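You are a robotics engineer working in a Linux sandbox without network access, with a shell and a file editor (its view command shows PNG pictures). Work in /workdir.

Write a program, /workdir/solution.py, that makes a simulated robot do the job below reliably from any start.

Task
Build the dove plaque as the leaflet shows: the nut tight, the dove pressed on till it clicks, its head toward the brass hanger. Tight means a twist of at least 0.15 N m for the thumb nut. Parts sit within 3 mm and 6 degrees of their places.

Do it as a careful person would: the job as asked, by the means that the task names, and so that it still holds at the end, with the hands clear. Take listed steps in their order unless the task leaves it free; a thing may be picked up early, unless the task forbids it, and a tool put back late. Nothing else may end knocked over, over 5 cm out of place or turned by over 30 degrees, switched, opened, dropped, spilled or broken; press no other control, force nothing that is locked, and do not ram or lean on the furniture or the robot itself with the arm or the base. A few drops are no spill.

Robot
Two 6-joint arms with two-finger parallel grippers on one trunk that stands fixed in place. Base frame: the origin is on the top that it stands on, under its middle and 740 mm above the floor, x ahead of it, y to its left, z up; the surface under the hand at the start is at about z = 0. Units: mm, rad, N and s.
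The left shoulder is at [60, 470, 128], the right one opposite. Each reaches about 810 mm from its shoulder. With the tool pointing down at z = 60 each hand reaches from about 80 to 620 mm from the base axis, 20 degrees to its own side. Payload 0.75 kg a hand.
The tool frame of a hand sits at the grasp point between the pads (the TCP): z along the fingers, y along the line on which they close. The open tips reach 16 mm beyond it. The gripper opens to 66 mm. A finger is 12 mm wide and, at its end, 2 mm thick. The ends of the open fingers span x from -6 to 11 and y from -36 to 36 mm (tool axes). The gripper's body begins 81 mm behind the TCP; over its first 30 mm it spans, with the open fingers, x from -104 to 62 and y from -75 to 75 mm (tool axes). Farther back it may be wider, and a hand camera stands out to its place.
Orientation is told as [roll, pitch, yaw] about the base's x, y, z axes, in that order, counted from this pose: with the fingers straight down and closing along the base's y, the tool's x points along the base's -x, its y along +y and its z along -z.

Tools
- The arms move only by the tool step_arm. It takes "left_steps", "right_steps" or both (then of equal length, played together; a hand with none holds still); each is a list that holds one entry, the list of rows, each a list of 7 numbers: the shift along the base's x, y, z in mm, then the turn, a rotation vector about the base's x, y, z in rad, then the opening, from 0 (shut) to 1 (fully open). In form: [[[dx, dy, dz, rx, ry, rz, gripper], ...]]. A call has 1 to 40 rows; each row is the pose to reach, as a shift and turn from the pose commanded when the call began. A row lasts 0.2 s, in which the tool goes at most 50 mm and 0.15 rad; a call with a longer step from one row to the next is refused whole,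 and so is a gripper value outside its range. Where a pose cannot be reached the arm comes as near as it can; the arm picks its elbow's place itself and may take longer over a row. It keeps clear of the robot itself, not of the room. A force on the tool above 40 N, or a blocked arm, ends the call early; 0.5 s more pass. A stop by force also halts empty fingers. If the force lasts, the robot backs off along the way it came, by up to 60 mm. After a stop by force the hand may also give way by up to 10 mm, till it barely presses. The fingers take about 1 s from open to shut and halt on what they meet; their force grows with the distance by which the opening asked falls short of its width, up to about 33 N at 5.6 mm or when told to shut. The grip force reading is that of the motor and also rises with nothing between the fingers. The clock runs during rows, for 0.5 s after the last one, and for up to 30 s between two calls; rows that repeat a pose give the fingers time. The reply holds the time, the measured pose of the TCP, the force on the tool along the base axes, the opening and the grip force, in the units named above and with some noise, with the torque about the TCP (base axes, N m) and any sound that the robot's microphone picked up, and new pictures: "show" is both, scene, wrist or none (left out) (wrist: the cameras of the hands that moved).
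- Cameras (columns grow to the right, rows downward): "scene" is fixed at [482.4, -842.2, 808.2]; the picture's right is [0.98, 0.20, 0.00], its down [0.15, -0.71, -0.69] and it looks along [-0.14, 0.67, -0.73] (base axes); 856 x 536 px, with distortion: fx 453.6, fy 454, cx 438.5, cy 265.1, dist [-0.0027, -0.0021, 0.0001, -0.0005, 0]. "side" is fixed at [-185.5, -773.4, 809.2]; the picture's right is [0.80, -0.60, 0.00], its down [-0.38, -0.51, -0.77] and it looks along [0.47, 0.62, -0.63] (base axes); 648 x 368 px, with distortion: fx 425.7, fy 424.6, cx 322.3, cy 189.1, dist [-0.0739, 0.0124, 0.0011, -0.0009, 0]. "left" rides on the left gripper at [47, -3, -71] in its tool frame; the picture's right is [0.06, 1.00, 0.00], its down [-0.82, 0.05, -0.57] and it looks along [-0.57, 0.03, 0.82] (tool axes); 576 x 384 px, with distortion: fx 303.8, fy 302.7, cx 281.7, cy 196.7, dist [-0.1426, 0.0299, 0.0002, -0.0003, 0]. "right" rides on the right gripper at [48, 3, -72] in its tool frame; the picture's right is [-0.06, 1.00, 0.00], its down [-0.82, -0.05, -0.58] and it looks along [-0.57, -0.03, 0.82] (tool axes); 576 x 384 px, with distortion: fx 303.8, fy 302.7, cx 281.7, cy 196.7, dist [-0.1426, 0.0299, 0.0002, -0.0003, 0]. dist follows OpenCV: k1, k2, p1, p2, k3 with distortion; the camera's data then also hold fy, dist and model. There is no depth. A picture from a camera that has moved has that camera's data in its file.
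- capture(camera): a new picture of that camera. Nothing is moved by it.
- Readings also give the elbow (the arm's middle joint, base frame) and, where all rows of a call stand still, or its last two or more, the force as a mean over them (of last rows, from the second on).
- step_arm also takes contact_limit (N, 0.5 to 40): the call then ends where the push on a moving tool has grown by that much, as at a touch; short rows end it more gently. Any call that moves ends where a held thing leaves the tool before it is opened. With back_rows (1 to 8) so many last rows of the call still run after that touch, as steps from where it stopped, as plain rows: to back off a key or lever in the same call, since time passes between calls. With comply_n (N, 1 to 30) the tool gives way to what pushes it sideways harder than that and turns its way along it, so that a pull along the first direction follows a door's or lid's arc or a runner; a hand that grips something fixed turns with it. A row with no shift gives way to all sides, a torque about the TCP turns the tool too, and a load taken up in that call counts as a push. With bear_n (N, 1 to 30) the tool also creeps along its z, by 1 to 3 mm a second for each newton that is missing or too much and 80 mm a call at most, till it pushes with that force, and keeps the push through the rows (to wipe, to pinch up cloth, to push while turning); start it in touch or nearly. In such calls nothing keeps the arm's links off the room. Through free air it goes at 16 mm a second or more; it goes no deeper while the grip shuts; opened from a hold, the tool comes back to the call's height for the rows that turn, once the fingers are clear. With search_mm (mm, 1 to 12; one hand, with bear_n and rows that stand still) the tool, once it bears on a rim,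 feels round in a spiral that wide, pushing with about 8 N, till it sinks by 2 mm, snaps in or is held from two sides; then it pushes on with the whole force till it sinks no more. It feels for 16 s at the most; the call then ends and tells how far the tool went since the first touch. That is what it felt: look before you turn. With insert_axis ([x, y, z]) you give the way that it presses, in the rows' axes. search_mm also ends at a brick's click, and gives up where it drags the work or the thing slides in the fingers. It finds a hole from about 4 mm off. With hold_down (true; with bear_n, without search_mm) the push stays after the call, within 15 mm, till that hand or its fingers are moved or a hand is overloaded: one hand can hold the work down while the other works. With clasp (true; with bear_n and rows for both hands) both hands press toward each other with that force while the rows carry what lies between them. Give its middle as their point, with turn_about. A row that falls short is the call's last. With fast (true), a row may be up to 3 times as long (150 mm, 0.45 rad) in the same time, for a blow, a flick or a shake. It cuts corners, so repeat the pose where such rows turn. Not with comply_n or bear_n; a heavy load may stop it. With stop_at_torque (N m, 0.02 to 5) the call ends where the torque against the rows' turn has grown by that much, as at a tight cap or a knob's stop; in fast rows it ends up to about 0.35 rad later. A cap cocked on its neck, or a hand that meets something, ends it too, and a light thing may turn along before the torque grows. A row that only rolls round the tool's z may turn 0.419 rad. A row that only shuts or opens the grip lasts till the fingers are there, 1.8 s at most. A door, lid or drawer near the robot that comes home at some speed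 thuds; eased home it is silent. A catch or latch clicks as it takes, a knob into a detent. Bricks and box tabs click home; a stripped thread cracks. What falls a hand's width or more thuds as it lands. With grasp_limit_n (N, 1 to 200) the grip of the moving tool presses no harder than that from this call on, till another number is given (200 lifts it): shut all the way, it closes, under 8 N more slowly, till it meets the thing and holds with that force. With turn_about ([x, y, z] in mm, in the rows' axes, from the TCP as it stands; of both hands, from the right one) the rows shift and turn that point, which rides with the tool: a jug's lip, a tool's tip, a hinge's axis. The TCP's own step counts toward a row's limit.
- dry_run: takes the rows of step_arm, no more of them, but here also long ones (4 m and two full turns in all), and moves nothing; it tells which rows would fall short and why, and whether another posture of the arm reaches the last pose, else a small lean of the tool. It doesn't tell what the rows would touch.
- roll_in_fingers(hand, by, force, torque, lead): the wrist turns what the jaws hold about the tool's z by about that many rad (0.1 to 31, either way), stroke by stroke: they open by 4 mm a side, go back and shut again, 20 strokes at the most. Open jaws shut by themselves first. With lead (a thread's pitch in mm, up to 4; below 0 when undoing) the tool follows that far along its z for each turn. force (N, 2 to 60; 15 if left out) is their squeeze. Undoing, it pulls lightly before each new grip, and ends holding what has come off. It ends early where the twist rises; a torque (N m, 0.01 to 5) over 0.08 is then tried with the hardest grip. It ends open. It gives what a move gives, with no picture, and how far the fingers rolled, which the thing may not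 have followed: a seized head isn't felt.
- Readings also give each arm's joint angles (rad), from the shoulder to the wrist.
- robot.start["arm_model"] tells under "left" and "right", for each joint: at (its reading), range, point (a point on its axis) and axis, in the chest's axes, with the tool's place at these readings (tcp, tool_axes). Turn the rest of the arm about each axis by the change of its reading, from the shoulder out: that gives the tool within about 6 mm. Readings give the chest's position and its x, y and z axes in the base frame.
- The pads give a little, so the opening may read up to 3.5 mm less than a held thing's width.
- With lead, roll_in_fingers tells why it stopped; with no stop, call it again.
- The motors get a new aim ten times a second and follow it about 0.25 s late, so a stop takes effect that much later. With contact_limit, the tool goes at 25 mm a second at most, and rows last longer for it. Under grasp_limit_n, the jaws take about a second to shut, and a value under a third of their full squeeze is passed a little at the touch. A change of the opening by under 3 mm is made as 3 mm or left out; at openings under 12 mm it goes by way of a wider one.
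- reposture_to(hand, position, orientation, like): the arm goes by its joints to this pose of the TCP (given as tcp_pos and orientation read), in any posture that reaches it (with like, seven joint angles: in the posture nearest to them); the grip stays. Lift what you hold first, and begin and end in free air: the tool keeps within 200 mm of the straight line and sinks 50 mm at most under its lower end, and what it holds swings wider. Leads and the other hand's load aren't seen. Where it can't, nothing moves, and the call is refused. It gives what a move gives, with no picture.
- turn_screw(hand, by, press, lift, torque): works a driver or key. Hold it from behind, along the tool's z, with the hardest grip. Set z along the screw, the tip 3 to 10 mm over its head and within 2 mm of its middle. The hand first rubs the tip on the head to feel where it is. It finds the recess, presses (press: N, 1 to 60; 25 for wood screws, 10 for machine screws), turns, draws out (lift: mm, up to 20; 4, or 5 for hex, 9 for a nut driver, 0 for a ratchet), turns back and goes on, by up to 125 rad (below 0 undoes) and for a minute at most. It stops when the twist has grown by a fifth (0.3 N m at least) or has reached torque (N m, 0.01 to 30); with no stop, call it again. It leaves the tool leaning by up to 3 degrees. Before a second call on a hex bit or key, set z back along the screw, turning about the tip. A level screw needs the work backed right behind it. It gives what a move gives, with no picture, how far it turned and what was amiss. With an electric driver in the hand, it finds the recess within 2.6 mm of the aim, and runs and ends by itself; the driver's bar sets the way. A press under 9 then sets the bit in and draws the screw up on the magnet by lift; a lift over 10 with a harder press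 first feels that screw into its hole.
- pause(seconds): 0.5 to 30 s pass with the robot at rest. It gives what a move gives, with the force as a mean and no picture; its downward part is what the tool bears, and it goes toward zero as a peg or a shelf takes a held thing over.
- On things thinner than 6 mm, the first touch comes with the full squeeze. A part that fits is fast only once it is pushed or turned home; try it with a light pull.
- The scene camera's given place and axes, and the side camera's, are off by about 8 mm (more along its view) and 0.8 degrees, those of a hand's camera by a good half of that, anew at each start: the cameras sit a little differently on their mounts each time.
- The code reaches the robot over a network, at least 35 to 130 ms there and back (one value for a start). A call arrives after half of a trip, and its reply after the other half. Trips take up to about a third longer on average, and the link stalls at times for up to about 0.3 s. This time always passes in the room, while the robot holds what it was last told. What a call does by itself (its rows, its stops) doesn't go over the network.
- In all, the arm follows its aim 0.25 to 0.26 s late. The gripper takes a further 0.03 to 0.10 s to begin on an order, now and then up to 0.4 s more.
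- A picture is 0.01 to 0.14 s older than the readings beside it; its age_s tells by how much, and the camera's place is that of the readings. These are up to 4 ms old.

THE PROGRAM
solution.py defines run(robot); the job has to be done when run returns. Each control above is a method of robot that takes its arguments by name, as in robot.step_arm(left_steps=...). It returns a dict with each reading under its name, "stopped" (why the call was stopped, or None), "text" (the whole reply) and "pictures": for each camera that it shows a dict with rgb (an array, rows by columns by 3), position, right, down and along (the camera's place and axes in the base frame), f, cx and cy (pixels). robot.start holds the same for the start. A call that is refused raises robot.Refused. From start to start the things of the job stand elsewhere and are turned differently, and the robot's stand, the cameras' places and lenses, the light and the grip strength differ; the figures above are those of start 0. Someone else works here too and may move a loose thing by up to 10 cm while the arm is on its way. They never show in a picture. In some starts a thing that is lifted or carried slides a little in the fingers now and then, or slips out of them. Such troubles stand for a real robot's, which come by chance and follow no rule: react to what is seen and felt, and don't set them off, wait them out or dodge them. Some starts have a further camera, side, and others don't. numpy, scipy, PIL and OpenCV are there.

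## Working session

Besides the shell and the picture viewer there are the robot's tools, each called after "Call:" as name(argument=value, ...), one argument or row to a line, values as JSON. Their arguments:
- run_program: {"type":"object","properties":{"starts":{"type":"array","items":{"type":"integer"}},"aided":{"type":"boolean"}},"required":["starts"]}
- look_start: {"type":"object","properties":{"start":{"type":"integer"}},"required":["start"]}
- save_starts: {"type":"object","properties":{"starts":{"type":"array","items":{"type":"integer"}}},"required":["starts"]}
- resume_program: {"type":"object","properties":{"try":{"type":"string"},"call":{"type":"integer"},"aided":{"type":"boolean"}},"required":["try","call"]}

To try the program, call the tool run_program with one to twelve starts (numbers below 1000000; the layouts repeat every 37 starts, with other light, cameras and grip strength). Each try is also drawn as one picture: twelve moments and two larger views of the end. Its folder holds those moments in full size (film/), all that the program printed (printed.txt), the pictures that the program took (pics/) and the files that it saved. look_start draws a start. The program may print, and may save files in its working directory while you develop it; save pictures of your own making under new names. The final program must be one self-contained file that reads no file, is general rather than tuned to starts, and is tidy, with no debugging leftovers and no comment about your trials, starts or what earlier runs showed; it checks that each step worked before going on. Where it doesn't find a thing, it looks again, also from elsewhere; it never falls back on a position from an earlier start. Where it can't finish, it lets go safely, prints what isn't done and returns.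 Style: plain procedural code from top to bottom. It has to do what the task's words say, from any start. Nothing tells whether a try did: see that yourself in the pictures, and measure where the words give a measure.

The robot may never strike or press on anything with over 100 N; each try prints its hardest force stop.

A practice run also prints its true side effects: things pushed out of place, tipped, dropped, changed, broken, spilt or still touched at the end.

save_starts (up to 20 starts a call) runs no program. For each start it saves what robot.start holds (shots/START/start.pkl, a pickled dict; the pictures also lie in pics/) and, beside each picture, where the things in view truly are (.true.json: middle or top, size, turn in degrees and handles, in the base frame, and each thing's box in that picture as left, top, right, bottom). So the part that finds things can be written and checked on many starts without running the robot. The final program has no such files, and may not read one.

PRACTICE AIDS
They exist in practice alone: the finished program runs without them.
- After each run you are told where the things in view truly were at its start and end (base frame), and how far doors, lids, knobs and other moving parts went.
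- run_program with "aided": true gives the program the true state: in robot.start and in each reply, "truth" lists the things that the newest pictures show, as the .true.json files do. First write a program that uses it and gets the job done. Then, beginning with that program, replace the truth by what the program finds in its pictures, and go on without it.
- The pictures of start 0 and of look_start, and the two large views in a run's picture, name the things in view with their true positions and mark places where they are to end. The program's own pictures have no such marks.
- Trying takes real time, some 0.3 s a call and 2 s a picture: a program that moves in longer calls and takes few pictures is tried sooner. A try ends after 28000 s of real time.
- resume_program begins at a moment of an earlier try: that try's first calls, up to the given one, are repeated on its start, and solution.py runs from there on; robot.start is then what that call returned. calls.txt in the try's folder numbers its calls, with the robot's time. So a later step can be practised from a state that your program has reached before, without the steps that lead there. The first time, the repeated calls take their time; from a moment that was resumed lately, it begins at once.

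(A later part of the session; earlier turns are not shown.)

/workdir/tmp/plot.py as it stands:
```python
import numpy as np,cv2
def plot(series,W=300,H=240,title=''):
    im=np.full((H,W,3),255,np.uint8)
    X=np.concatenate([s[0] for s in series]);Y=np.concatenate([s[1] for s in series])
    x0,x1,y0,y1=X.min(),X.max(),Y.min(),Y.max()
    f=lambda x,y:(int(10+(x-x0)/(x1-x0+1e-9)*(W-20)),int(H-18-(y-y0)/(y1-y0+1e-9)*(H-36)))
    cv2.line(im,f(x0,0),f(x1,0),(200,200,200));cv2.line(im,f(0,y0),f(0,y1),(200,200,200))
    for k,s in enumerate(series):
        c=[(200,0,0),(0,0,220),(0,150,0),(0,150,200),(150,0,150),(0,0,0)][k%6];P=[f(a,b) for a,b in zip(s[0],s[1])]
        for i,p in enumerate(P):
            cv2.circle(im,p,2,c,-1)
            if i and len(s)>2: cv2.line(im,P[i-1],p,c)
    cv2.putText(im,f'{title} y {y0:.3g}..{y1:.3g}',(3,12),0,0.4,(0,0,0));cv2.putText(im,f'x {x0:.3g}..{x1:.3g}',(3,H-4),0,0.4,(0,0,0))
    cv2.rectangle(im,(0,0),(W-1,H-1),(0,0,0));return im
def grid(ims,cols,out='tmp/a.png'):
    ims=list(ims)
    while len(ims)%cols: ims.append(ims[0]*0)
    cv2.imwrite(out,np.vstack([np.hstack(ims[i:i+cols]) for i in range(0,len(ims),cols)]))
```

```bash
cd /workdir && cat src/80_hands.py src/85_rays.py
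```

```text
# ---------------------------------------------------------------- taking things and laying them down

FINGERTIPS = np.array([3.0, 0.0, 16.0])
ANY_TURN = [(turn, 0.0) for turn in np.arange(16) * np.pi / 8]
RAY_TURNS = [(turn, abs(turn)) for turn in (0, 0.14, -0.14, 0.4, -0.4, 0.7, -0.7)]
# How each kind is taken: where the fingertips go, in its axes; how wide it is there; how wide the
# fingers open for it; and the turns of the hand about the upright, each with what speaks against it.
GRIPS = {
    "long ray": Record(spot=(47, 0, 2), width=18.5, opening=35, turns=RAY_TURNS),
    "short ray": Record(spot=(34, 0, 2), width=15.5, opening=32, turns=RAY_TURNS),
    "disc": Record(spot=(0, 0, 9), width=38, opening=56, turns=ANY_TURN),
    "nut": Record(spot=(0, 0, 2), width=27.5, opening=44, turns=ANY_TURN),
    "dove": Record(spot=(0, 0, 6.3), width=22, opening=38, turns=[(np.pi, 0.0), (0, 0.3)]),
    "plate": Record(spot=(0, 0, 26), width=6, opening=34, turns=ANY_TURN),
}


def upright_grasp(kind):
    return pose(GRIPS[kind].spot) @ DOWN @ pose(-FINGERTIPS)


def grasps(kind):
    """The tool poses in which a thing can be taken, in its axes, each with what speaks against it."""
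    grip = GRIPS[kind]
    for turn, cost in grip.turns:
        for pitch in (0, 0.15, -0.15, 0.3, -0.3, 0.5, -0.5, 0.7, -0.7):
            for sideways in (0, 0.15, -0.15, 0.3, -0.3) if grip.turns is not ANY_TURN else (0,):
                rise = 5 * abs(np.sin(pitch)) + (grip.opening / 2 - 2) * abs(np.sin(sideways))
                upright = raised(pose(grip.spot, (0, 0, turn)), rise) @ DOWN
                yield (cost + (1 + abs(pitch) + 2 * abs(sideways)) * bool(pitch or sideways),
                       upright @ pose(turn=(sideways, 0, 0)) @ pose(turn=(0, pitch, 0)) @ pose(-FINGERTIPS))


def finger_circles(tool, opening):
    """The footprint of the open fingers' ends."""
    return np.c_[carry(tool, [(3, side * (opening / 2 + 1), 10) for side in (1, -1)])[:, :2], (7, 7)]


def plan_grasp(arms, table, thing, suits=lambda arm, grasp: True):
    """The best arm and grasp for a thing among those that suit its purpose; None if there is none."""
    others = [other for other in table.loose if other is not thing]
    choices = []
    for cost, grasp in grasps(thing.kind):
        tool = thing.frame @ grasp
        for arm in arms:
            if reach_of(arm, tool) < 760 and can_take(arm, table, tool, 0.02) and suits(arm, grasp):
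                crowded = len(in_the_way(others, finger_circles(tool, GRIPS[thing.kind].opening), 0))
                effort = reach_of(arm, tool) / 2000 + abs(aim(arm, tool)[5]) / 30
                choices.append((cost + effort + 0.5 * crowded, arm, grasp))
    for _, arm, grasp in sorted(choices, key=lambda choice: choice[0]):
        if clears_itself(arm, table, thing.frame @ grasp):
            return arm, grasp
    return None


def see_thing(shot, table, thing):
    """Finds a loose thing in a close shot, where it lay or near by."""
    fit = fit_part(shot, [], thing.kind, thing.frame, LYING, (10, 6, 3, 1.5))
    print("  see", thing.kind, shot.n, "share %.2f n %d" % (fit.share, fit.count), six(inv(thing.frame) @ fit.frame) * K6)  # DEV
    if fit.share > 0.7 and fit.count > 25:
        thing.frame = fit.frame
        return
    others = [other for other in table.loose if other is not thing]
    found = [seen for by_colour in (True, False)
             for seen in sightings([shot], thing.kind, thing.frame[:2, 3], 130, 2, by_colour)
             if seen.merit > 0.7 and not in_the_way(others, circles(thing.kind, seen.frame), -7)]
    if not found:
        raise Lost(f"the {thing.kind} is not where it was")
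    thing.frame = max(found, key=lambda seen: seen.merit).frame


def shoulder_to(arm, height, point):
    """The tool's pose if the shoulder alone turned till a point in tool axes is at that height."""
    joints = arm.joints.copy()
    for _ in range(3):
        place = true_tool(arm, joints) @ pose(point)
        joints[1] += (place[2, 3] - height) / reach_of(arm, place)
    return true_tool(arm, joints)


def reach_down(arm, tool):
    """Goes down to a pose: straight at first, and after the joints have settled by the shoulder alone."""
    move_joints(arm, [aim(arm, tool) - (0, 20 / reach_of(arm, tool), 0, 0, 0, 0)])
    for _ in range(3):
        if apart(shoulder_to(arm, tool[2, 3], (0, 0, 0)), tool) > 1.8:
            hover(arm, tool, 20)
    left = lower(arm, arm.tool[2, 3] - tool[2, 3], 4)
    print("  down", arm.tool[:3, 3] - tool[:3, 3])  # DEV
    if left > 2.5 or apart(arm.tool, tool) > 5:
        raise Mishap("the fingers did not get down round the thing")


def is_holding(arm):
    return arm.held is not None and arm.gap > GRIPS[arm.held.kind].width / 2


def close_on(arm, thing, grasp):
    """Lowers the open fingers round a thing and shuts them, which draws it into their middle."""
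    grip = GRIPS[thing.kind]
    reach_down(arm, thing.frame @ grasp)
    set_grip(arm, 0)
    print("  gap", arm.gap, arm.tool[:3, 3] - (thing.frame @ grasp)[:3, 3])  # DEV
    if abs(arm.gap - grip.width + 0.5) > 3:
        raise Mishap(f"the fingers did not shut on the {thing.kind}")
    spot = inv(arm.tool) @ thing.frame @ pose(grip.spot)
    upright = pose(spot[:3, 3] * (1, 0, 1), (0, np.arctan2(-spot[0, 2], -spot[2, 2]), 0)) @ DOWN
    turn = yaw_of(inv(upright) @ spot)
    turn = turn if grip.turns is ANY_TURN else np.pi * round(turn / np.pi)
    arm.held, arm.hold = thing, upright @ flat(0, 0, turn) @ inv(pose(grip.spot))


def see_held(arm, shot, scene):
    """Measures how the thing sits in the fingers, where it may have swivelled or slid; the scene lies behind it."""
    shape = kind = arm.held.kind
    spot = pose(GRIPS[kind].spot) @ pose((0, 0, 4))
    if kind == "long ray":
        shot, scene, shape = recoloured(shot, yellowness(shot)), [], "long ray's face"
    play = 0.01 if kind == "nut" else 0.06

    def fitted(slide, sag, swivel):
        frame = arm.tool @ arm.hold @ spot @ pose((slide, 0, -sag), (0, swivel, 0)) @ inv(spot)
        return fit_part(shot, scene, shape, frame, leash([3, 1, 0.15, 0.01, play, 0.06], spot[:3, 3]), (16, 12, 6, 3, 2))

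    fit = first = fitted(0, 0, 0)
    if fit.share < 0.8:
        other = max((fitted(slide, sag, swivel * play) for slide, sag in ((0, 0), (0, 3), (0, 6), (6, 0), (-6, 0))
                     for swivel in (0, 2, -2, 4.5, -4.5)), key=lambda fit: fit.share * fit.count)
        fit = other if other.share * other.count > 1.35 * fit.share * fit.count else fit
    print("  held", shot.n, "share %.2f %.2f n %d" % (first.share, fit.share, fit.count), six(inv(arm.tool @ arm.hold @ spot) @ fit.frame @ spot) * K6, arm.gap)  # DEV
    if fit.share < 0.45:
        raise Mishap(f"the {kind} has shifted in the fingers")
    arm.hold = inv(arm.tool) @ fit.frame


def pick(arm, table, thing, grasp):
    """Looks at a loose thing from above and takes it."""
    planned = thing.frame
    arm.grip = 1.0
    travel(arm, table, thing.frame @ grasp, above=80)
    see_thing(look(arm), table, thing)
    if GRIPS[thing.kind].turns is ANY_TURN:
        thing.frame = thing.frame @ flat(0, 0, yaw_of(inv(thing.frame) @ planned))
    if apart(thing.frame, planned) > 20 or not can_take(arm, table, thing.frame @ grasp):
        raise Mishap(f"the {thing.kind} lies otherwise than was thought")
    arm.grip = GRIPS[thing.kind].opening / 66
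    close_on(arm, thing, grasp)


def held_height(arm):
    return carry(arm.tool @ arm.hold, GRIPS[arm.held.kind].spot * np.array([1, 1, 0]))[2]


def let_go(arm, wider=10.0):
    """Opens the fingers a little and draws them off upward."""
    arm.held = None
    set_grip(arm, arm.gap + wider)
    move_joints(arm, line(arm, arm.joints, (0, 0, 25)), step=12)


def lay_down(arm, place):
    """Lowers the held thing onto the table at a place and lets it go."""
    move(arm, raised(place @ inv(arm.hold), 4), step=12)
    lower(arm, held_height(arm) - 1, 2)
    arm.held.frame = levelled(arm.tool @ arm.hold)
    let_go(arm)


def free_place(arm, table):
    """A place on the table for the held thing from where it is easily taken again."""
    thing = arm.held
    taken = [other for other in table.loose if other is not thing]
    taken += [Record(kind="plaque", frame=frame) for frame in (table.plate, table.bench)]
    spot = pose(GRIPS[thing.kind].spot * np.array([1, 1, 0]))
    places = [polar(arm, inward(arm) * bearing, reach, 0) @ flat(0, 0, turn) @ inv(spot)
              for bearing in np.arange(-0.4, 1.9, 0.12) for reach in range(230, 540, 35)
              for turn in np.linspace(-2.4, 2.4, 7)]
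    now = arm.tool @ arm.hold
    places.sort(key=lambda place: apart(place, now) + 20 * abs(yaw_of(inv(now) @ place)))
    for gap in (30, 15):
        for place in places:
            footprint = circles(thing.kind, place)
            if (not in_the_way(taken, footprint, gap) and has_room(table, footprint, 2.5 * gap)
                    and can_take(arm, table, place @ inv(arm.hold), 0.1) and norm((place @ spot)[:2, 3]) > 175):
                return place
    raise Mishap(f"there is no room for the {thing.kind}")


def put_aside(arm, table):
    place = free_place(arm, table)
    print("  aside", arm.held.kind, six(place))  # DEV
    travel(arm, table, place @ inv(arm.hold), above=20)
    lay_down(arm, place)


def take(arms, table, thing, suits=lambda arm, grasp: True):
    """Takes a loose thing as well as it can be had; gives the arm that holds it."""
    plan = plan_grasp(arms, table, thing, suits)
    if plan is None:
        raise Mishap(f"the {thing.kind} cannot be reached")
    print("take", thing.kind, plan[0].hand, six(thing.frame), "tilt %.2f" % tilt_of(plan[1]), "call", plan[0].robot.calls)  # DEV
    pick(plan[0], table, thing, plan[1])
    return plan[0]


# ---------------------------------------------------------------- the plate and its rays

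RAYS = ("long ray", "short ray")
TIPPED = pose((61.5, 0, 0), (0, 0.19, 0)) @ pose((-60.5, 0, 0))


def slot_seat(number):
    """Where a ray lies on the plate. The even slots are marked white, the odd ones gold."""
    return flat(0, 0, number * SLOT_ANGLE) @ pose((SLOT_END + 0.7, 0, PLATE_TOP))


def empty_slots(table, kind):
    filled = [thing.slot for thing in table.fitted if thing.kind == kind]
    return [number for number in range(kind == "long ray", 12, 2) if number not in filled]


def slots_in_reach(arm, table, plate, kind, spare=0.0):
    return {number for number in empty_slots(table, kind)
            if can_take(arm, table, raised(plate @ slot_seat(number) @ upright_grasp(kind), 8), spare)}


def nearer_arm(arms, thing):
    return min(arms, key=lambda arm: reach_of(arm, thing.frame @ pose(GRIPS[thing.kind].spot)))


def serves(arms, table, plate, kind, spare=0.0):
    """Whether, with the plate in this pose, there is a slot for each ray of a kind in reach of the arm nearer to it."""
    slots = [slots_in_reach(arm, table, plate, kind, spare) for arm in arms]
    owners = [nearer_arm(arms, thing) for thing in table.loose if thing.kind == kind]
    return (len(slots[0] | slots[1]) == len(empty_slots(table, kind))
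            and all(len(own) >= owners.count(arm) for arm, own in zip(arms, slots)))


def choose_bench(arms, table):
    """A pose for the plate between the two arms in which all its rays can be fitted."""
    def cost(plate):
        crowd = len(in_the_way(table.loose, circles("plaque", plate), 12))
        stretch = max(reach_of(arm, plate) for arm in arms)
        return crowd + stretch / 5 + 2 * abs(yaw_of(inv(table.plate) @ plate))

    plates = sorted((flat(x, y, yaw_of(table.plate) + turn) for x in range(200, 290, 10) for y in range(-30, 31, 10)
                     for turn in np.radians(np.arange(-30, 30, 5))), key=cost)
    for kinds, spare in ((RAYS, 0.13), (RAYS, 0.06), (RAYS[:1] if still_to_fit(table, RAYS[0]) else RAYS[1:], 0.03)):
        for plate in plates:
            if has_room(table, circles("plaque", plate), 5) and all(serves(arms, table, plate, kind, spare) for kind in kinds):
                return plate
    raise Mishap("there is no place where the arms reach all the slots")


def move_plate(arms, table):
    """Takes the plate by its bolt to the bench: over the loose parts while it is empty, else along the table."""
    plate = Record(kind="plate", frame=table.plate)
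    plan = plan_grasp(arms, table, plate, lambda arm, grasp: can_take(arm, table, table.bench @ grasp, 0.02)
                      and abs(aim(arm, table.bench @ grasp)[5] - aim(arm, table.plate @ grasp)[5]) < 2)
    if plan is None:
        raise Mishap("the back plate cannot be reached")
    arm, grasp = plan
    print("move plate", arm.hand, six(table.plate), six(table.bench), "tilt %.2f" % tilt_of(grasp), "call", arm.robot.calls)  # DEV
    arm.grip = GRIPS["plate"].opening / 66
    travel(arm, table, plate.frame @ grasp, above=70)
    seen = watch_plate(look(arm), table)
    if apart(seen, plate.frame) > 15:
        raise Mishap("the back plate lies otherwise than was thought")
    plate.frame = seen
    close_on(arm, plate, grasp)
    lift = 0 if table.fitted else 32
    way = six(inv(table.plate) @ table.bench)
    stops = [table.plate @ from_six(way * share) for share in np.linspace(0, 1, int(norm(way[:2]) / 40) + 2)]
    move(arm, *[raised(stop, lift) @ inv(arm.hold) for stop in stops], step=6 if table.fitted else 15)
    lay_down(arm, table.bench)
    table.plate = plate.frame
    travel(arm, table, plate.frame @ grasp, above=70)
    watch_plate(look(arm), table)


def see_both(arm, table):
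    """Measures the plate and the held thing in one shot; gives the plate's pose."""
    if not is_holding(arm):
        raise Lost(f"the {arm.held.kind} has slipped out of the fingers")
    shot = look(arm)
    plate = watch_plate(shot, table, [(MODELS[arm.held.kind], inv(arm.mount) @ arm.hold)])
    see_held(arm, shot, [(model, inv(shot.camera) @ plate @ seat) for model, seat in plate_scene(table)])
    return plate


def held_from(arm, goal):
    """How the held thing lies in the axes of a pose that it is to take."""
    return six(inv(goal) @ arm.tool @ arm.hold)


def line_up(arm, entry, slack):
    """Settles the arm till sinking would take the held thing to its entry; tells whether it had been near that before."""
    misses = []
    for _ in range(6):
        misses.append(six(inv(entry) @ shoulder_to(arm, entry[2, 3], arm.hold[:3, 3]) @ arm.hold))
        print("  miss", misses[-1] * K6, "height %.1f" % held_from(arm, entry)[2])  # DEV
        if (abs(misses[-1][:2]) < slack).all() and norm(misses[-1][3:]) < 0.025:
            break
        hover(arm, entry @ inv(arm.hold), 11)
    return norm(misses[0][:2]) < 6


def enter_slot(arm, table, seat):
    """Dips the held ray's dovetail into its slot, wagging it a little where it lands on the teeth; gives the plate's pose."""
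    entry = seat @ pose((0.9, 0, TEETH_TOP - PLATE_TOP), (0, -0.005, 0))
    travel(arm, table, table.plate @ entry @ inv(arm.hold), above=16)
    for _ in range(8):
        hover(arm, table.plate @ entry @ inv(arm.hold), 11)
        plate = see_both(arm, table)
        tool = plate @ entry @ inv(arm.hold)
        if not can_take(arm, table, tool) or tilt_of(arm.hold) > 0.15:
            raise Mishap(f"the {arm.held.kind} cannot be put in as it is held")
        if apart(tool, arm.tool) > 12:
            travel(arm, table, tool, above=16)
        elif line_up(arm, plate @ entry, (0.7, 0.6)):
            if lower(arm, held_from(arm, plate @ entry)[2] + 3.5, 1) > 1:
                print("  poked", held_from(arm, plate @ seat) * K6)  # DEV
                turn_wrist(arm, [(0, 0, wag) for wag in (0.025, 0.05, 0, -0.025, -0.05, 0, 0.02, 0)])
            print("  dipped", held_from(arm, plate @ seat) * K6)  # DEV
            plate = see_both(arm, table)
            print("  seen", held_from(arm, plate @ seat) * K6, truth_near(arm.tool @ arm.hold))  # DEV
            if held_from(arm, plate @ entry)[2] < -1.8:
                return plate
            sink(arm, -14)
    raise Mishap(f"the {arm.held.kind} did not go into its slot")


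def push_home(arm, seat, beyond):
    """Pushes the held ray down and against its slot's end, since a long ray that lies farther out tips over the rim."""
    push = (held_from(arm, seat)[0] + beyond) / HAND_LENGTH
    turn_wrist(arm, [(0, push / 2, 0), (0, push, 0)])
    print("  pushed", held_from(arm, seat) * K6)  # DEV
    farthest = min(held_from(arm, seat)[0], -0.7)
    lower(arm, held_from(arm, seat)[2] + 0.5, 2)
    for _ in range(4):
        print("  sunk", held_from(arm, seat) * K6)  # DEV
        if held_from(arm, seat)[0] > farthest + 1.3 - beyond:
            turn_wrist(arm, [(0, 0.003, 0.01), (0, 0.006, -0.01), (0, 0.008, 0)])
    lower(arm, held_from(arm, seat)[2], 1)
    press(arm, 2 * beyond)


def look_down(arm):
    """A shot with open fingers from straight above where the hand is."""
    arm.grip = 1.0
    move_joints(arm, line(arm, arm.joints, (0, 0, 55)))
    return look(arm)


def note_fitted(table, thing, seat):
    thing.seat = seat
    table.loose.remove(thing)
    table.fitted.append(thing)
    table.inspected = False


def check_ray(arm, table, thing, number):
    """Looks whether a ray lies flat in its slot, and notes it as fitted if so."""
    shot, seat = look_down(arm), slot_seat(number)
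    plate = watch_plate(shot, table, [(MODELS[thing.kind], inv(shot.camera) @ table.plate @ seat)])
    level, tipped = (fit_part(shot, plate_scene(table, inv(shot.camera) @ plate), thing.kind, plate @ seat @ tip,
                              leash([2, 1, 0.3, 0.005, 0.005, 0.04])) for tip in (np.eye(4), TIPPED))
    off = six(inv(plate @ seat) @ level.frame)
    print("  CHECK", shot.n, "share %.2f tipped %.2f" % (level.share, tipped.share), off * K6, truth_near(level.frame))  # DEV
    thing.frame, thing.slot = max(level, tipped, key=lambda fit: fit.share).frame, number
    if level.share < max(0.6, tipped.share) or norm(off[:3]) > 2.5:
        raise Mishap(f"the {thing.kind} does not lie flat in its slot")
    note_fitted(table, thing, inv(plate) @ level.frame)


def busy_arm(arms, table):
    return min(arms, key=lambda arm: apart(arm.tool, table.plate))


def view_plate(arm, table, roll_angle, lean):
    """Goes to look at the whole plate; gives the shot and the plate's pose."""
    tool = view_pose(arm, table, table.plate[:3, 3], 300, roll_angle, lean)
    if tool is None:
        raise Mishap("there is no place from where to look at the plate")
    arm.grip = 1.0
    travel(arm, table, tool)
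    shot = look(arm)
    return shot, watch_plate(shot, table)


def inspect_rays(arms, table):
    """Looks at all slots from both sides. A ray that lies flat in one counts as fitted, one that has tipped as loose."""
    views = [view_plate(arm, table, roll_angle, 0.4)
             for arm in sorted(arms, key=lambda arm: apart(arm.tool, table.plate)) for roll_angle in (1.3, -1.3)]
    rays = []
    for number in range(12):
        kind, seat = RAYS[1 - number % 2], slot_seat(number)
        others = Record(fitted=[thing for thing in table.fitted if thing.slot != number])
        guesses = []
        for tip in (np.eye(4), TIPPED):
            fits = [(fit_part(shot, plate_scene(others, inv(shot.camera) @ plate), kind, plate @ seat @ tip,
                              leash([1, 0.4, 0.2, 0.003, 0.003, 0.03]), (4, 2.5, 1.5)), plate) for shot, plate in views]
            fit, plate = max(fits, key=lambda entry: entry[0].count)
            guesses.append(Record(kind=kind, slot=number, flat=tip is not TIPPED, frame=fit.frame, seat=inv(plate) @ fit.frame,
                                  share=np.average([fit.share for fit, _ in fits], weights=[fit.shown + 1e-6 for fit, _ in fits])))
        rays.append(max(guesses, key=lambda guess: guess.share))
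        print("  INSPECT", number, "%.2f %.2f" % (guesses[0].share, guesses[1].share), six(inv(seat) @ rays[-1].seat)[[0, 1, 5]] * (1, 1, 57.3), truth_near(rays[-1].frame))  # DEV
    rays = [ray for ray in rays if ray.share > 0.55]
    table.fitted = [ray for ray in rays if ray.flat]
    table.loose = [thing for thing in table.loose if not in_the_way(rays, circles(thing.kind, thing.frame), -12)]
    table.loose += [ray for ray in rays if not ray.flat]
    table.inspected = True


def fit_ray(arms, table, kind):
    """Does the next thing toward fitting the rays of a kind: clears the bench, brings the plate there or fits a ray."""
    rays = [thing for thing in table.loose if thing.kind == kind]
    if not rays:
        raise Lost(f"a {kind} is missing")
    ready = serves(arms, table, table.plate, kind, 0.02) and has_room(table, circles("plaque", table.plate), 0)
    if ready and (table.fitted or serves(arms, table, table.plate, RAYS[1], 0.04)):
        table.bench = table.plate
    else:
        table.bench = choose_bench(arms, table)
    crowd = in_the_way(table.loose, circles("plaque", table.bench), 0 if table.bench is table.plate else 12)
    if crowd:
        put_aside(take(arms, table, crowd[0]), table)
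    elif table.bench is not table.plate:
        move_plate(arms, table)
    else:
        owners = [nearer_arm(arms, thing) for thing in rays]
        arm = min(owners, key=owners.count)
        thing = rays[owners.index(arm)]
        take([arm], table, thing)
        if tilt_of(arm.hold) > 0.1:
            put_aside(arm, table)
            return
        shared = slots_in_reach(arm.other, table, table.plate, kind, 0.02)
        number = min(slots_in_reach(arm, table, table.plate, kind, 0.02),
                     key=lambda number: (number in shared, reach_of(arm, table.plate @ slot_seat(number))))
        print(" slot", number, "reach %.0f" % reach_of(arm, table.plate @ slot_seat(number) @ upright_grasp(kind)))  # DEV
        push_home(arm, enter_slot(arm, table, slot_seat(number)) @ slot_seat(number), 2.5 if kind == "long ray" else 0.7)
        print("  home", held_from(arm, see_both(arm, table) @ slot_seat(number)) * K6, truth_near(arm.tool @ arm.hold))  # DEV
        if arm.robot.calls % 2: ease(arm); print("  eased")  # DEV
        let_go(arm, 8)
        check_ray(arm, table, thing, number)
```

```bash
cd /workdir && cat src/90_centre.py src/95_run.py dev/log.py; cat tmp/ed.py tmp/su.sh
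```

```text
# ---------------------------------------------------------------- the disc, the nut and the dove

DISC_SEAT = PLATE_TOP + RAY_HEIGHT
NUT_SEAT = DISC_SEAT + DISC_HEIGHT
THREAD_TOP, DOVE_SEAT = 44.8, 52.8
STROKE = 10 * np.pi / 6
TIGHT, WRIST_FRICTION = 0.15, 0.05
JOINT_STIFFNESS = 280e3


def take_upright(arms, table, kind, suits=lambda arm, grasp: True):
    """Takes the one thing of its kind with an upright hand, after laying it nearer if only a leaning hand reaches it."""
    things = [thing for thing in table.loose if thing.kind == kind]
    if not things:
        raise Lost(f"the {kind} is missing")
    for _ in range(3):
        arm = take(arms, table, things[0], lambda arm, grasp: tilt_of(grasp) > 0.1 or suits(arm, grasp))
        if tilt_of(arm.hold) < 0.1:
            return arm, things[0]
        put_aside(arm, table)
    raise Mishap(f"the {kind} cannot be taken upright")


def facing(arm, table):
    """The yaw on the plate of a round held thing at which the wrist is not rolled."""
    return heading(arm, table.plate[:3, 3]) - yaw_of(table.plate) + yaw_of(DOWN @ arm.hold)


def over_bolt(arm, table, entry, aside):
    """Lines the held thing up over the bolt, after a look past it from so far aside; gives the plate's pose."""
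    for _ in range(3):
        planned = table.plate
        view = max((planned @ entry @ inv(arm.hold) @ pose((0, side * aside, 0)) for side in (1, -1)),
                   key=lambda tool: (can_take(arm, table, tool), tool[0, 3] - 3 * reach_of(arm, tool)))
        travel(arm, table, view, above=16)
        hover(arm, view, 11)
        plate = see_both(arm, table)
        if not can_take(arm, table, plate @ entry @ inv(arm.hold)) or tilt_of(arm.hold) > 0.15:
            break
        if apart(plate, planned) < 12:
            line_up(arm, plate @ entry, (0.4, 0.4))
            return plate
    raise Mishap(f"the {arm.held.kind} cannot be put on as it is held")


def onto_bolt(arm, entry, depth):
    """Lowers the held thing so far over the bolt's end, feeling round for its hole where it lands beside that."""
    if lower(arm, held_from(arm, entry)[2] + depth, 1) > 1.5:
        print("  poked", held_from(arm, entry) * K6)  # DEV
        turn_wrist(arm, [(size * np.sin(k), size * np.cos(k), 0) for k, size in enumerate(np.linspace(0.004, 0.013, 30))]
                   + [(0, 0, 0)])
    print("  onto", held_from(arm, entry) * K6)  # DEV
    if held_from(arm, entry)[2] > 2 - depth:
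        raise Mishap(f"the {arm.held.kind} did not go onto the bolt")


def see_on_bolt(shot, table, kind, seat):
    """Measures how a thing sits on the bolt; gives its pose on the plate, or None if it is not there."""
    below = Record(plate=table.plate, fitted=[thing for thing in table.fitted if thing.kind != kind])
    plate = watch_plate(shot, below, [(MODELS[kind], inv(shot.camera) @ table.plate @ seat)])
    table.plate = below.plate
    fit = fit_part(shot, plate_scene(below, inv(shot.camera) @ plate), kind, plate @ seat,
                   leash([0.5, 0.5, 5, 0.01, 0.01, 0.1]), (10, 6, 3, 1.5))
    print("  ON BOLT", kind, shot.n, "share %.2f" % fit.share, six(inv(plate) @ fit.frame) * K6, truth_of(kind))  # DEV
    return inv(plate) @ fit.frame if fit.share > 0.55 and apart(fit.frame, plate) < 2.5 else None


def slip_on(arms, table, kind, height, aside):
    """Slips the disc or the nut down the bolt till it rests at that height."""
    arm, thing = take_upright(arms, table, kind)
    seat = flat(0, 0, facing(arm, table), height)
    plate = over_bolt(arm, table, levelled(seat, BOLT_TOP), aside)
    onto_bolt(arm, plate @ levelled(seat, BOLT_TOP), 5)
    move_joints(arm, line(arm, arm.joints, (0, 0, 3 - held_from(arm, plate @ seat)[2])), step=5)
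    lower(arm, held_from(arm, plate @ seat)[2] - 0.5, 1)
    let_go(arm)
    seen = see_on_bolt(look_down(arm), table, kind, seat)
    if seen is None:
        raise Lost(f"the {kind} is not on the bolt")
    note_fitted(table, thing, seen)


def roll(arm, angle, pace=0.4, **options):
    """Turns the wrist alone by so much in each row; tells whether the torque ended that."""
    command = arm.joints + arm.lead
    path = [command + (0, 0, 0, 0, 0, part) for part in np.linspace(0, angle, int(abs(angle) / pace) + 2)[1:]]
    take_readings(arm, arm.robot.step_arm(**as_rows(arm, path), **options))
    arm.lead = path[-1] - arm.joints
    if arm.reply["stopped"]:
        note_stop(arm)
    return bool(arm.reply["stopped"])


def ease(arm):
    """Takes the command back to where the joints are, so that the hand neither presses nor springs when it opens."""
    arm.ways = np.zeros(6)
    send(arm, [arm.joints + trail(arm, arm.joints, arm.ways)])


def press(arm, force):
    """Adds about so much to the downward push, by winding up the shoulder and the elbow, each for its lever."""
    elbow_lever = FOREARM * np.sin(arm.joints[1] + arm.joints[2])
    sink(arm, force * reach_of(arm, arm.tool) ** 2 / JOINT_STIFFNESS, force * elbow_lever / JOINT_STIFFNESS)


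def twist(arm):
    """The mean of some readings of the torque with which the wrist turns clockwise."""
    axis = tool_pose(arm.hand, arm.joints)[:3, 2]
    return -np.mean([arm.robot.pause(seconds=0.5)[arm.hand + "_moment"] @ axis for _ in range(5)])


def grip_nut(arm, table, nut):
    """Measures how high the nut sits and shuts the fingers on it, the wrist rolled back and in line with the bolt."""
    def grasp(plate):
        turn = heading(arm, plate[:3, 3]) - yaw_of(plate) + STROKE / 2
        return plate @ flat(0, 0, turn, max(NUT_SEAT + 5.5, nut.seat[2, 3] + 4)) @ DOWN @ pose((-0.8, 0, -FINGERTIPS[2]))

    arm.grip = GRIPS["nut"].opening / 66
    travel(arm, table, grasp(table.plate), above=45)
    shot = look(arm)
    for thing in (nut, table.fitted[-2]):
        seen = see_on_bolt(shot, table, thing.kind, thing.seat)
        if seen is None:
            raise Mishap(f"the {thing.kind} was not made out on the bolt")
        thing.seat = pose((0, 0, seen[2, 3])) if thing is nut else seen
    reach_down(arm, grasp(watch_plate(shot, table)))
    set_grip(arm, 0)
    if abs(arm.gap - GRIPS["nut"].width + 0.5) > 3:
        raise Mishap("the fingers did not shut on the nut")


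def holds_twist(arm):
    """Turns on in small steps as long as the nut resists; tells whether it then takes well over the twist asked."""
    for step in range(14):
        roll(arm, 0.035)
        torque = twist(arm) - WRIST_FRICTION
        print("  twist %.3f" % torque, arm.reply[arm.hand + "_contact_force"][2])  # DEV
        if torque > 1.4 * TIGHT:
            return True
        if step > 1 and torque < 0.6 * TIGHT:
            break
    return False


def tighten_nut(arms, table):
    """Screws the nut down stroke by stroke, pressing on it so that the plate does not turn along."""
    nut = table.fitted[-1]
    arm = busy_arm(arms, table)
    for _ in range(14):
        grip_nut(arm, table, nut)
        press(arm, 9)
        table.tight = nut.seat[2, 3] < NUT_SEAT + 2.2 and holds_twist(arm) and carry(arm.tool, FINGERTIPS)[2] > NUT_SEAT + 1
        if not table.tight:
            roll(arm, STROKE / 2 - arm.joints[5], 0.2, stop_at_torque=TIGHT)
        print("  tips %.1f" % carry(arm.tool, FINGERTIPS)[2], arm.reply[arm.hand + "_contact_force"][2])  # DEV
        ease(arm)
        let_go(arm)
        if table.tight:
            return
    raise Mishap("the nut does not get tight")


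def find_hanger(arm, table):
    """Looks behind which white slot the hanger is, and counts the plate's yaw from there."""
    shares = np.zeros(6)
    for roll_angle in (0, 1.57, -1.57, 2.9):
        shot, plate = view_plate(arm, table, roll_angle, 0)
        for k in range(6):
            fit = fit_part(shot, plate_scene(table, inv(shot.camera) @ plate), "hanger",
                           plate @ flat(0, 0, 2 * k * SLOT_ANGLE), leash([1, 1, 0.1, 0.001, 0.001, 0.01]), (3, 1.5))
            shares[k] = max(shares[k], fit.share * (fit.count > 30))
        print("  hanger", shot.n, shares)  # DEV
        if shares.max() > max(0.6, np.sort(shares)[-2] + 0.25):
            turn = flat(0, 0, 2 * shares.argmax() * SLOT_ANGLE)
            table.plate = table.plate @ turn
            for thing in table.fitted:
                thing.seat = inv(turn) @ thing.seat
            return
    raise Mishap("the hanger was not made out")


def has_clicked(arm):
    return "snap" in arm.heard or "click" in arm.heard


def press_home(arm, table):
    """Presses the held dove on, harder and harder, till it clicks; where no click is heard, a light pull tells if it is fast."""
    try:
        for _ in range(10):
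            if not has_clicked(arm) and arm.reply[arm.hand + "_contact_force"][2] < 30:
                press(arm, 4)
                print("  press", arm.reply[arm.hand + "_contact_force"], "%.1f" % held_from(arm, table.plate)[2], arm.heard)  # DEV
    except Mishap:
        print("The press on the dove reached the arm's limit.")
    ease(arm)
    if not has_clicked(arm):
        sink(arm, -10)
        if held_from(arm, see_both(arm, table))[2] > DOVE_SEAT + 2.5:
            raise Mishap("the dove did not click")
        lower(arm, held_from(arm, table.plate)[2] - DOVE_SEAT, 1)


def fit_dove(arms, table):
    """Presses the dove onto the bolt's end with its head toward the hanger."""
    find_hanger(busy_arm(arms, table), table)
    entry = pose((0, 0, BOLT_TOP))
    arm, dove = take_upright(arms, table, "dove", lambda arm, grasp: can_take(arm, table, table.plate @ entry @ grasp, 0.05))
    plate = over_bolt(arm, table, entry, 0)
    arm.heard = ""
    onto_bolt(arm, plate @ entry, 5)
    if abs(held_from(arm, see_both(arm, table))[5]) > 0.05:
        turn_wrist(arm, [(0, 0, held_from(arm, table.plate)[5])])
    press_home(arm, table)
    note_fitted(table, dove, pose((0, 0, DOVE_SEAT)))
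    let_go(arm)
    seen = see_on_bolt(look_down(arm), table, "dove", dove.seat)
    if seen is None or abs(yaw_of(seen)) > 0.09 or abs(seen[2, 3] - DOVE_SEAT) > 3:
        raise Unfinished("the dove has clicked, but it was not seen to sit straight")


# ---------------------------------------------------------------- the job

STEPS_WITHOUT_GAIN = 20
MISHAPS_WITHOUT_GAIN = 6


def undone(table):
    """What is left of the job, in words."""
    left = [f"{still_to_fit(table, kind)} x {kind} to be put on" for kind in KINDS if still_to_fit(table, kind)]
    return left + ([] if table.tight else ["the nut to be tightened"])


def free_hands(arms, table):
    """Lays down what the hands hold and lifts them clear."""
    for arm in arms:
        if is_holding(arm) and arm.held.kind == "plate":
            lay_down(arm, levelled(arm.tool @ arm.hold))
        elif is_holding(arm):
            put_aside(arm, table)
        elif arm.held is not None or arm.grip == 0:
            table.known = table.known and arm.held is None
            ease(arm)
            let_go(arm)


def next_step(arms, table):
    """Does the next thing in the leaflet's order. Each set of rays is looked over before the work goes on."""
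    free_hands(arms, table)
    if not table.known:
        survey(arms, table)
    elif still_to_fit(table, "long ray"):
        fit_ray(arms, table, "long ray")
    elif len(table.fitted) in (6, 12) and not table.inspected:
        inspect_rays(arms, table)
    elif still_to_fit(table, "short ray"):
        fit_ray(arms, table, "short ray")
    elif still_to_fit(table, "disc"):
        slip_on(arms, table, "disc", DISC_SEAT, 70)
    elif still_to_fit(table, "nut"):
        slip_on(arms, table, "nut", THREAD_TOP, 0)
    elif not table.tight:
        tighten_nut(arms, table)
    else:
        fit_dove(arms, table)


def build(robot, arms, table):
    """Goes on step by step, trying again after a mishap, for as long as the plaque grows."""
    most = steps = mishaps = 0
    while undone(table):
        checkpoint(arms, table)  # DEV
        try:
            next_step(arms, table)
        except (Mishap, robot.Refused) as mishap:
            print("MISHAP", mishap, "call", robot.calls)  # DEV
            mishaps += 1
            table.known = table.known and not isinstance(mishap, Lost)
            if mishaps > MISHAPS_WITHOUT_GAIN:
                raise Unfinished(mishap) from mishap
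        steps += 1
        if len(table.fitted) + table.tight > most:
            most, steps, mishaps = len(table.fitted) + table.tight, 0, 0
        elif steps > STEPS_WITHOUT_GAIN:
            raise Unfinished("the work does not get any further")


def withdraw(robot, arms, table):
    """Lets go of everything and takes both hands clear."""
    for _ in range(3):
        try:
            free_hands(arms, table)
            for arm in arms:
                park(arm, table)
            return
        except (Mishap, robot.Refused) as mishap:
            print("While taking the hands clear:", mishap)


def run(robot):
    robot = Spy(robot)  # DEV
    arms = [new_arm(robot, hand) for hand in HANDS]
    arms[0].other, arms[1].other = arms[1], arms[0]
    table = Record(plate=np.eye(4), bench=np.eye(4), loose=[], fitted=[], outline=None, leaflet=None, surveys=0,
                   known=False, calibrated=False, inspected=False, tight=False)
    finish(robot, arms, table)  # DEV
def finish(robot, arms, table):  # DEV
    try:
        build(robot, arms, table)
        print("The plaque is built.")
    except Unfinished as reason:
        print(f"Stopped, because {reason}. Not done:", "; ".join(undone(table)) or "the dove's place is not confirmed")
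    withdraw(robot, arms, table)

import pickle, os, time
np.set_printoptions(precision=2,suppress=True,linewidth=200)
DEV=Record(n=0,truth={},robot=None)
class Spy:
    def __init__(s,robot):
        s.r=robot;s.start=robot.start;s.Refused=robot.Refused;s.note(robot.start);s.calls=0
        with open('calls.pkl','wb') as o: pickle.dump(('start',{},{k:v for k,v in s.start.items() if k not in('pictures','truth')}),o)
    def note(s,reply):
        if 'truth' in reply and reply.get('pictures'): DEV.truth=reply['truth']
    def __getattr__(s,name):
        def f(**kw):
            r=getattr(s.r,name)(**kw);s.calls+=1;s.note(r)
            with open('calls.pkl','ab') as o: pickle.dump((name,kw,{k:v for k,v in r.items() if k not in('pictures','truth')}),o)
            if r.get('stopped'): print('  [call',s.calls,name,'STOPPED:',r['stopped'],']')
            return r
        return f
_make_shot=make_shot
def make_shot(arm,picture):
    s=_make_shot(arm,picture);s.n=DEV.n;DEV.n+=1
    d=dict(vars(s));d.pop('rgb');d.pop('fingers');d.pop('arm');d['hand']=arm.hand;d['hold']=getattr(arm,'hold',None);d['held']=arm.held and arm.held.kind;t=getattr(DEV,'table',None);d['plate']=t and t.plate;d['fitted']=t and [(x.kind,x.seat) for x in t.fitted];p=dict(picture);p['rgb']=cv2.imencode('.png',p['rgb'])[1];d['picture']=p
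    d['mount']=arm.mount;d['truth']=DEV.truth;d['tag']=getattr(DEV,'tag',None);d['call']=getattr(arm.robot,'calls',0)
    pickle.dump(d,open(f'shot{s.n:03d}.pkl','wb'))
    return s
def true_pose(t):
    x,y,z=t['centre'];a=np.radians(t['yaw']);n=t['name']
    if n=='back plate': return flat(x,y,a+np.pi/2)@pose((-22,0,0))
    if n=='long ray': return flat(x,y,a)@pose((-53.5,0,0))
    if n=='short ray': return flat(x,y,a)@pose((-37.5,0,0))
    if n=='wooden dove': return flat(x,y,a+np.pi/2)@pose((2.3,0,0))
    return flat(x,y,a)
KIND={'back plate':'plate','long ray':'long ray','short ray':'short ray','clamp disc':'disc','thumb nut':'nut','wooden dove':'dove'}

_print=print
def print(*a):
    with open('log.txt','a') as o: _print(*a,file=o)

K6=np.array([1,1,1,1e3,1e3,1e3])
import sys,io,glob,types
class _P(pickle.Pickler):
    def persistent_id(s,o): return 'robot' if isinstance(o,Spy) else 'Record' if o is Record else None
def checkpoint(arms,table):
    DEV.table=table;c=arms[0].robot.calls
    with open(f'ck{c:04d}.pkl','wb') as f: _P(f).dump((arms,table,DEV.n))
    print('CK',c,len(table.fitted),'t',max(a.reply['clock'] for a in arms))
_run=run
def run(robot):
    if robot.start.get('clock',1)==0: return _run(robot)
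    robot=Spy(robot)
    class U(pickle.Unpickler):
        def persistent_load(s,p): return robot if p=='robot' else Record
    arms,table,DEV.n=U(io.BytesIO(RESUME[1])).load();robot.calls=RESUME[0];DEV.table=table
    finish(robot,arms,table)
_finish=finish
def finish(robot,arms,table):
    try: _finish(robot,arms,table)
    except Exception:
        import traceback;print('CRASH',traceback.format_exc()[-1500:])
def truth_near(frame,x=40):
    T=DEV.truth
    if not T: return ''
    p=carry(frame,(x,0,0));t=min(T,key=lambda t:norm(np.array(t['centre'])-p));o=f"TRUE {t['name'][:5]} z {t['centre'][2]} tilt {t.get('tilt')}"
    for b in T:
        if b['name']=='back plate': o+=' r %.1f'%norm(np.array(t['centre'][:2])-true_pose(b)[:2,3])
    return o
_send=send
def send(arm,commands,**o):
    a=(arm.joints.copy(),arm.lead.copy());_send(arm,commands,**o)
    with open('sends.pkl','ab') as f: pickle.dump((sys._getframe(1).f_code.co_name,sys._getframe(2).f_code.co_name,arm.hand,arm.robot.calls,*a,arm.joints.copy(),arm.lead.copy(),arm.ways.copy()),f)
def truth_of(kind):
    T=DEV.truth
    if not T: return ''
    o='';P=[b for b in T if b['name']=='back plate']
    for t in T:
        if KIND.get(t['name'])==kind and P:
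            P=true_pose(P[0]);o=f"TRUE z {t['foot_top_z']} tilt {t['tilt']} plateyaw {np.degrees(yaw_of(P)):.0f} rel {six(inv(P)@true_pose(t))[[0,1,5]]*(1,1,57.3)}"
    return o
import re,glob
def sub(name,new):
    """replace the top-level def `name` (wherever it is) by new text"""
    for f in sorted(glob.glob('/workdir/src/*.py')):
        s=open(f).read();m=re.search(r'^def '+name+r'\(.*?(?=^\S|\Z)',s,re.S|re.M)
        if m:
            tail=re.search(r'\n*\Z',m.group(0)).group(0)
            open(f,'w').write(s[:m.start()]+(new.strip('\n')+tail if new else '')+s[m.end():]);return
    raise Exception('no '+name)
def rep(a,b,n=1):
    fs=[f for f in sorted(glob.glob('/workdir/src/*.py')) if a in open(f).read()]
    c=sum(open(f).read().count(a) for f in fs)
    assert c==n or (n==0 and c),(a,c)
    for f in fs: s=open(f).read();open(f,'w').write(s.replace(a,b))
#!/bin/bash
# su.sh RUN : mishaps per start
for d in runs/$1_start*; do echo "== ${d#runs/}: $(grep -E '^(MISHAP|Stopped|CRASH|The plaque|While)' $d/log.txt | sed -E 's/MISHAP (the |a )?//; s/stopped in row [0-9]+ \((left|right) hand\): //; s/\(the readings.*one//; s/; the commanded.*one//; s/ call /@/; s/ does not lie flat in its slot/ notflat/; s/ lies otherwise than was thought/ otherwise/; s/(left|right) arm was stopped: the//; s/ on the tool passed its limit at//; s/Not done.*//; s/ ray//' | tr '\n' ';')"; done
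```

```bash
cd /workdir && cat tmp/sl.py; python3 tmp/sl.py '02[2-6]_*' | tail -40; cat tmp/devlib.py 2>/dev/null || cat devlib.py dev/devlib.py; cat tmp/sc.py
```

```text
exec(open('/workdir/tmp/devlib.py').read())
# sl.py GLOB : slip-outs
for run in sorted(glob.glob('runs/'+sys.argv[1])):
    C=calls(run)
    for i,(n,kw,r) in enumerate(C):
        if 'left the tool' in str(r.get('stopped')):
            h=[k[:-6] for k in kw if k.endswith('_steps')][0];j=i-1
            while h+'_steps' not in C[j][1] or C[j][1][h+'_steps'][0][-1][6]==0: j-=1
            print(run,i,r['stopped'][11:18],'of',len(kw[h+'_steps'][0]),'grip call',j+1,'dt %.1f'%(r['clock']-C[j+1][2]['clock']),C[j+1][2][h+'_tcp_pos'],'->',r[h+'_tcp_pos'],r[h+'_finger_gap'],r.get('heard'))
            seen=set();old=set()
            for k in range(nshots(run)):
                d=pickle.load(open(f'{run}/shot{k:03d}.pkl','rb'))
                if d['call']>i+35: break
                for t in d['truth']:
                    key=(t['name'],*t['centre'][:2])
                    if d['call']<i: old.add(key)
                    elif key not in old|seen: seen.add(key);print('    shot',k,t['name'],t['centre'],t['yaw'],t['tilt'],t['foot_top_z'])
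runs/025_start2 336 row 6 ( of 31 grip call 335 dt 2.4 [166.3, 46.7, 30.5] -> [155.6, -22.0, 110.7] 0.0 None
runs/025_start3 184 row 8 ( of 40 grip call 183 dt 2.6 [243.0, 224.0, 19.9] -> [215.5, 256.3, 111.4] 0.0 None
    shot 46 long ray [249.0, 238.0, 6.0] 82.0 0 [0.0, 12.0]
runs/026_start2 194 row 7 ( of 40 grip call 193 dt 2.5 [275.0, 403.3, 17.4] -> [291.4, 401.4, 106.6] 0.0 None
    shot 47 long ray [274.0, 393.0, 6.0] 144.0 0 [0.0, 12.0]
runs/026_start2 432 row 9 ( of 11 grip call 431 dt 2.9 [139.8, -30.0, 29.2] -> [74.1, -170.1, 94.3] 0.0 None
    shot 92 long ray [105.0, -136.0, 11.0] -125.0 90 [-7.0, 28.0]
    shot 92 long ray [285.0, -56.0, 15.0] -42.0 0 [9.0, 21.0]
runs/026_start3 558 row 6 ( of 11 grip call 557 dt 2.4 [296.0, -53.5, 27.1] -> [320.9, -137.0, 108.9] 0.0 None
    shot 111 long ray [279.0, -57.0, 19.0] -75.0 11 [3.0, 35.0]
import glob,pickle,time,sys
exec(''.join(open(f).read() for f in sorted(glob.glob('/workdir/src/*.py'))))
sys.path.insert(0,'/workdir/tmp')
from plot import plot,grid
np.set_printoptions(precision=2,suppress=True,linewidth=200)
_l=pickle.load(open('/workdir/shots/0/start.pkl','rb'));NOM={h:inv(tool_pose(h,read_joints(_l,h)))@camera_axes(_l['pictures'][h]) for h in HANDS}
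def mkshot(pic,reply,h,mount=None):
    q=read_joints(reply,h);mount=NOM[h] if mount is None else mount
    s=Record(picture=pic,rgb=pic['rgb'].astype(np.float32),hand=h,joints=q,gap=reply[h+'_finger_gap'],maps=None)
    s.camera=tool_pose(h,q)@mount;s.fingers=finger_mask(pic,mount,s.gap);return s
def draw(shot,scene,idx,sc=1.0,crop=None,txt=''):
    im=cv2.resize(shot.picture['rgb'][...,::-1],None,fx=sc,fy=sc,interpolation=cv2.INTER_CUBIC).copy()
    c=cv2.findContours(shot.fingers.astype(np.uint8),cv2.RETR_LIST,cv2.CHAIN_APPROX_NONE)[0]
    cv2.polylines(im,[(x*sc).astype(np.int32) for x in c],False,(255,0,255))
    for i in idx:
        P,W,C=visible_edges(shot,scene,[i])
        if not len(P): continue
        uv,n=edge_pixels(shot.picture,scene[i][1],P,W);o,st=find_edges(yellowness(shot) if scene[i][0][0].tone==GOLD else shot.rgb,uv,n,C,1.5)
        for p,a,b in zip(uv,o,st): cv2.circle(im,tuple(np.round((p+.5)*sc-.5).astype(int).tolist()),1 if sc>1.2 else 0,(0,255,0) if abs(a)<.9 and b>4.8 else (0,0,255),-1)
    if crop: im=im[int(crop[1]*sc):int(crop[3]*sc),int(crop[0]*sc):int(crop[2]*sc)].copy()
    cv2.putText(im,txt,(4,im.shape[0]-6),0,0.45,(0,255,255));return im
def true_pose(t):
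    x,y,z=t['centre'];a=np.radians(t['yaw']);n=t['name']
    if n=='back plate': return flat(x,y,a+np.pi/2)@pose((-22,0,0))
    if n=='long ray': return flat(x,y,a)@pose((-53.5,0,0))
    if n=='short ray': return flat(x,y,a)@pose((-37.5,0,0))
    if n=='wooden dove': return flat(x,y,a+np.pi/2)@pose((2.3,0,0))
    return flat(x,y,a)
KIND={'back plate':'plate','long ray':'long ray','short ray':'short ray','clamp disc':'disc','thumb nut':'nut','wooden dove':'dove'}
def load(run,n,mount=None):
    d=pickle.load(open(f'{run}/shot{n:03d}.pkl','rb'));s=Record(**d);s.picture['rgb']=cv2.imdecode(s.picture['rgb'],1)
    s.rgb=s.picture['rgb'].astype(np.float32);s.fingers=finger_mask(s.picture,s.mount,s.gap);return s
def nshots(run): return len(glob.glob(run+'/shot*.pkl'))
from scipy.spatial import cKDTree
def allpts(model): return np.vstack([np.insert(p.points,2,z,axis=1) for p in model for z in (p.top,p.bottom)])
def bundle(make,x,shots,frames,sp,spread=[30]*3+[.1]*3,iters=3,reach=1.5,names=None):
    x=np.array(x,float);x0=x.copy();sp=np.broadcast_to(sp,x.shape);pri=list(frames)
    for it in range(iters):
        m=make(x);A=allpts(m);tree=cKDTree(A);dA=[]
        for j in range(len(x)):
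            d=np.zeros(len(x));d[j]=1e-6;B=allpts(make(x+d))
            if len(B)!=len(A): d=-d;B=allpts(make(x+d))
            dA.append((B-A)/d[j])
        H=np.diag(1/sp**2);g=(x-x0)/sp**2;rs=[];sh=[]
        for i,s in enumerate(shots):
            f=fit_thing(s,[(m,pri[i])],[0],leash(spread),(4,3,reach));frames[i]=F=f.frame;sh.append(f.share)
            P,W,C=visible_edges(s,[(m,F)],[0])
            if len(P)<20: continue
            uv,n=edge_pixels(s.picture,F,P,W);o,st=find_edges(yellowness(s) if m[0].tone==GOLD else s.rgb,uv,n,C,reach);idx=tree.query(P)[1]
            w=ramp(st,3,9)/(1+(o/(0.4*reach))**2)**2
            Jx=np.array([((project(s.picture,carry(F,P+1e-3*d[idx]))-uv)*n).sum(1)*1e3 for d in dA]).T
            Jf=np.array([((project(s.picture,carry(F@from_six(d),P))-uv)*n).sum(1)*1e5 for d in np.eye(6)*1e-5]).T
            S=np.diag(1/np.array(spread,float)**2);Hff=Jf.T@(Jf*w[:,None])+S;Hxf=Jx.T@(Jf*w[:,None]);gf=-Jf.T@(w*o)+S@six(inv(pri[i])@F)
            H+=Jx.T@(Jx*w[:,None])-Hxf@np.linalg.solve(Hff,Hxf.T);g+=-Jx.T@(w*o)-Hxf@np.linalg.solve(Hff,gf);rs.append(np.sqrt((w*o*o).sum()/w.sum()))
        x-=np.linalg.solve(H,g)
    print('rms %.2f share %.2f'%(np.mean(rs),np.mean(sh)))
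    if names: print(' '.join(f'{n}={v:.2f}({s:.2f})' for n,v,s in zip(names,x,np.sqrt(np.diag(inv(H))))))
    return x
def calls(run):
    out=[]
    with open(run+'/calls.pkl','rb') as f:
        while True:
            try: out.append(pickle.load(f))
            except EOFError: return out
def track(run,h):
    C=calls(run);T=tool_pose(h,read_joints(C[0][2],h));out=[(0,joint_angles(h,T),read_joints(C[0][2],h),C[0][2],0)]
    for i,(n,kw,r) in enumerate(C):
        if h+'_steps' not in kw or n!='step_arm': continue
        row=kw[h+'_steps'][0][-1];T=T.copy();T[:3,3]+=row[:3];T[:3,:3]=pose(turn=row[3:6])[:3,:3]@T[:3,:3]
        if r['stopped']: T=tool_pose(h,read_joints(r,h))
        out.append((i,joint_angles(h,T),read_joints(r,h),r,len(kw[h+'_steps'][0])))
    return out
def cload(run,n):
    s=load(run,n);S,E,M=pickle.load(open(run+'/cal.pkl','rb'))[s.hand];s.cam0=s.camera;s.camera=S@tool_pose(s.hand,s.joints+E)@M;return s
K6=np.array([1,1,1,1e3,1e3,1e3])
def sends(run):
    out=[]
    with open(run+'/sends.pkl','rb') as f:
        while True:
            try: x=pickle.load(f);out.append(Record(**dict(zip('fn fn2 hand call q0 l0 q1 l1 ways'.split(),x))))
            except EOFError: return out
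exec(open('/workdir/tmp/devlib.py').read())
# sc.py cols scale RUN:call|RUN:sN ... plain shots
ims=[];sc=float(sys.argv[2])
for a in sys.argv[3:]:
    r,c=a.split(':');run='runs/'+r
    n=int(c[1:]) if c[0]=='s' else [i for i in range(nshots(run)) if pickle.load(open(f'{run}/shot{i:03d}.pkl','rb'))['call']<=int(c)][-1]
    s=load(run,n);im=cv2.resize(s.picture['rgb'][...,::-1],None,fx=sc,fy=sc,interpolation=cv2.INTER_AREA).copy();cv2.putText(im,f'{a} s{n}',(4,im.shape[0]-6),0,.5,(0,255,255));ims.append(im)
grid(ims,int(sys.argv[1]))
```

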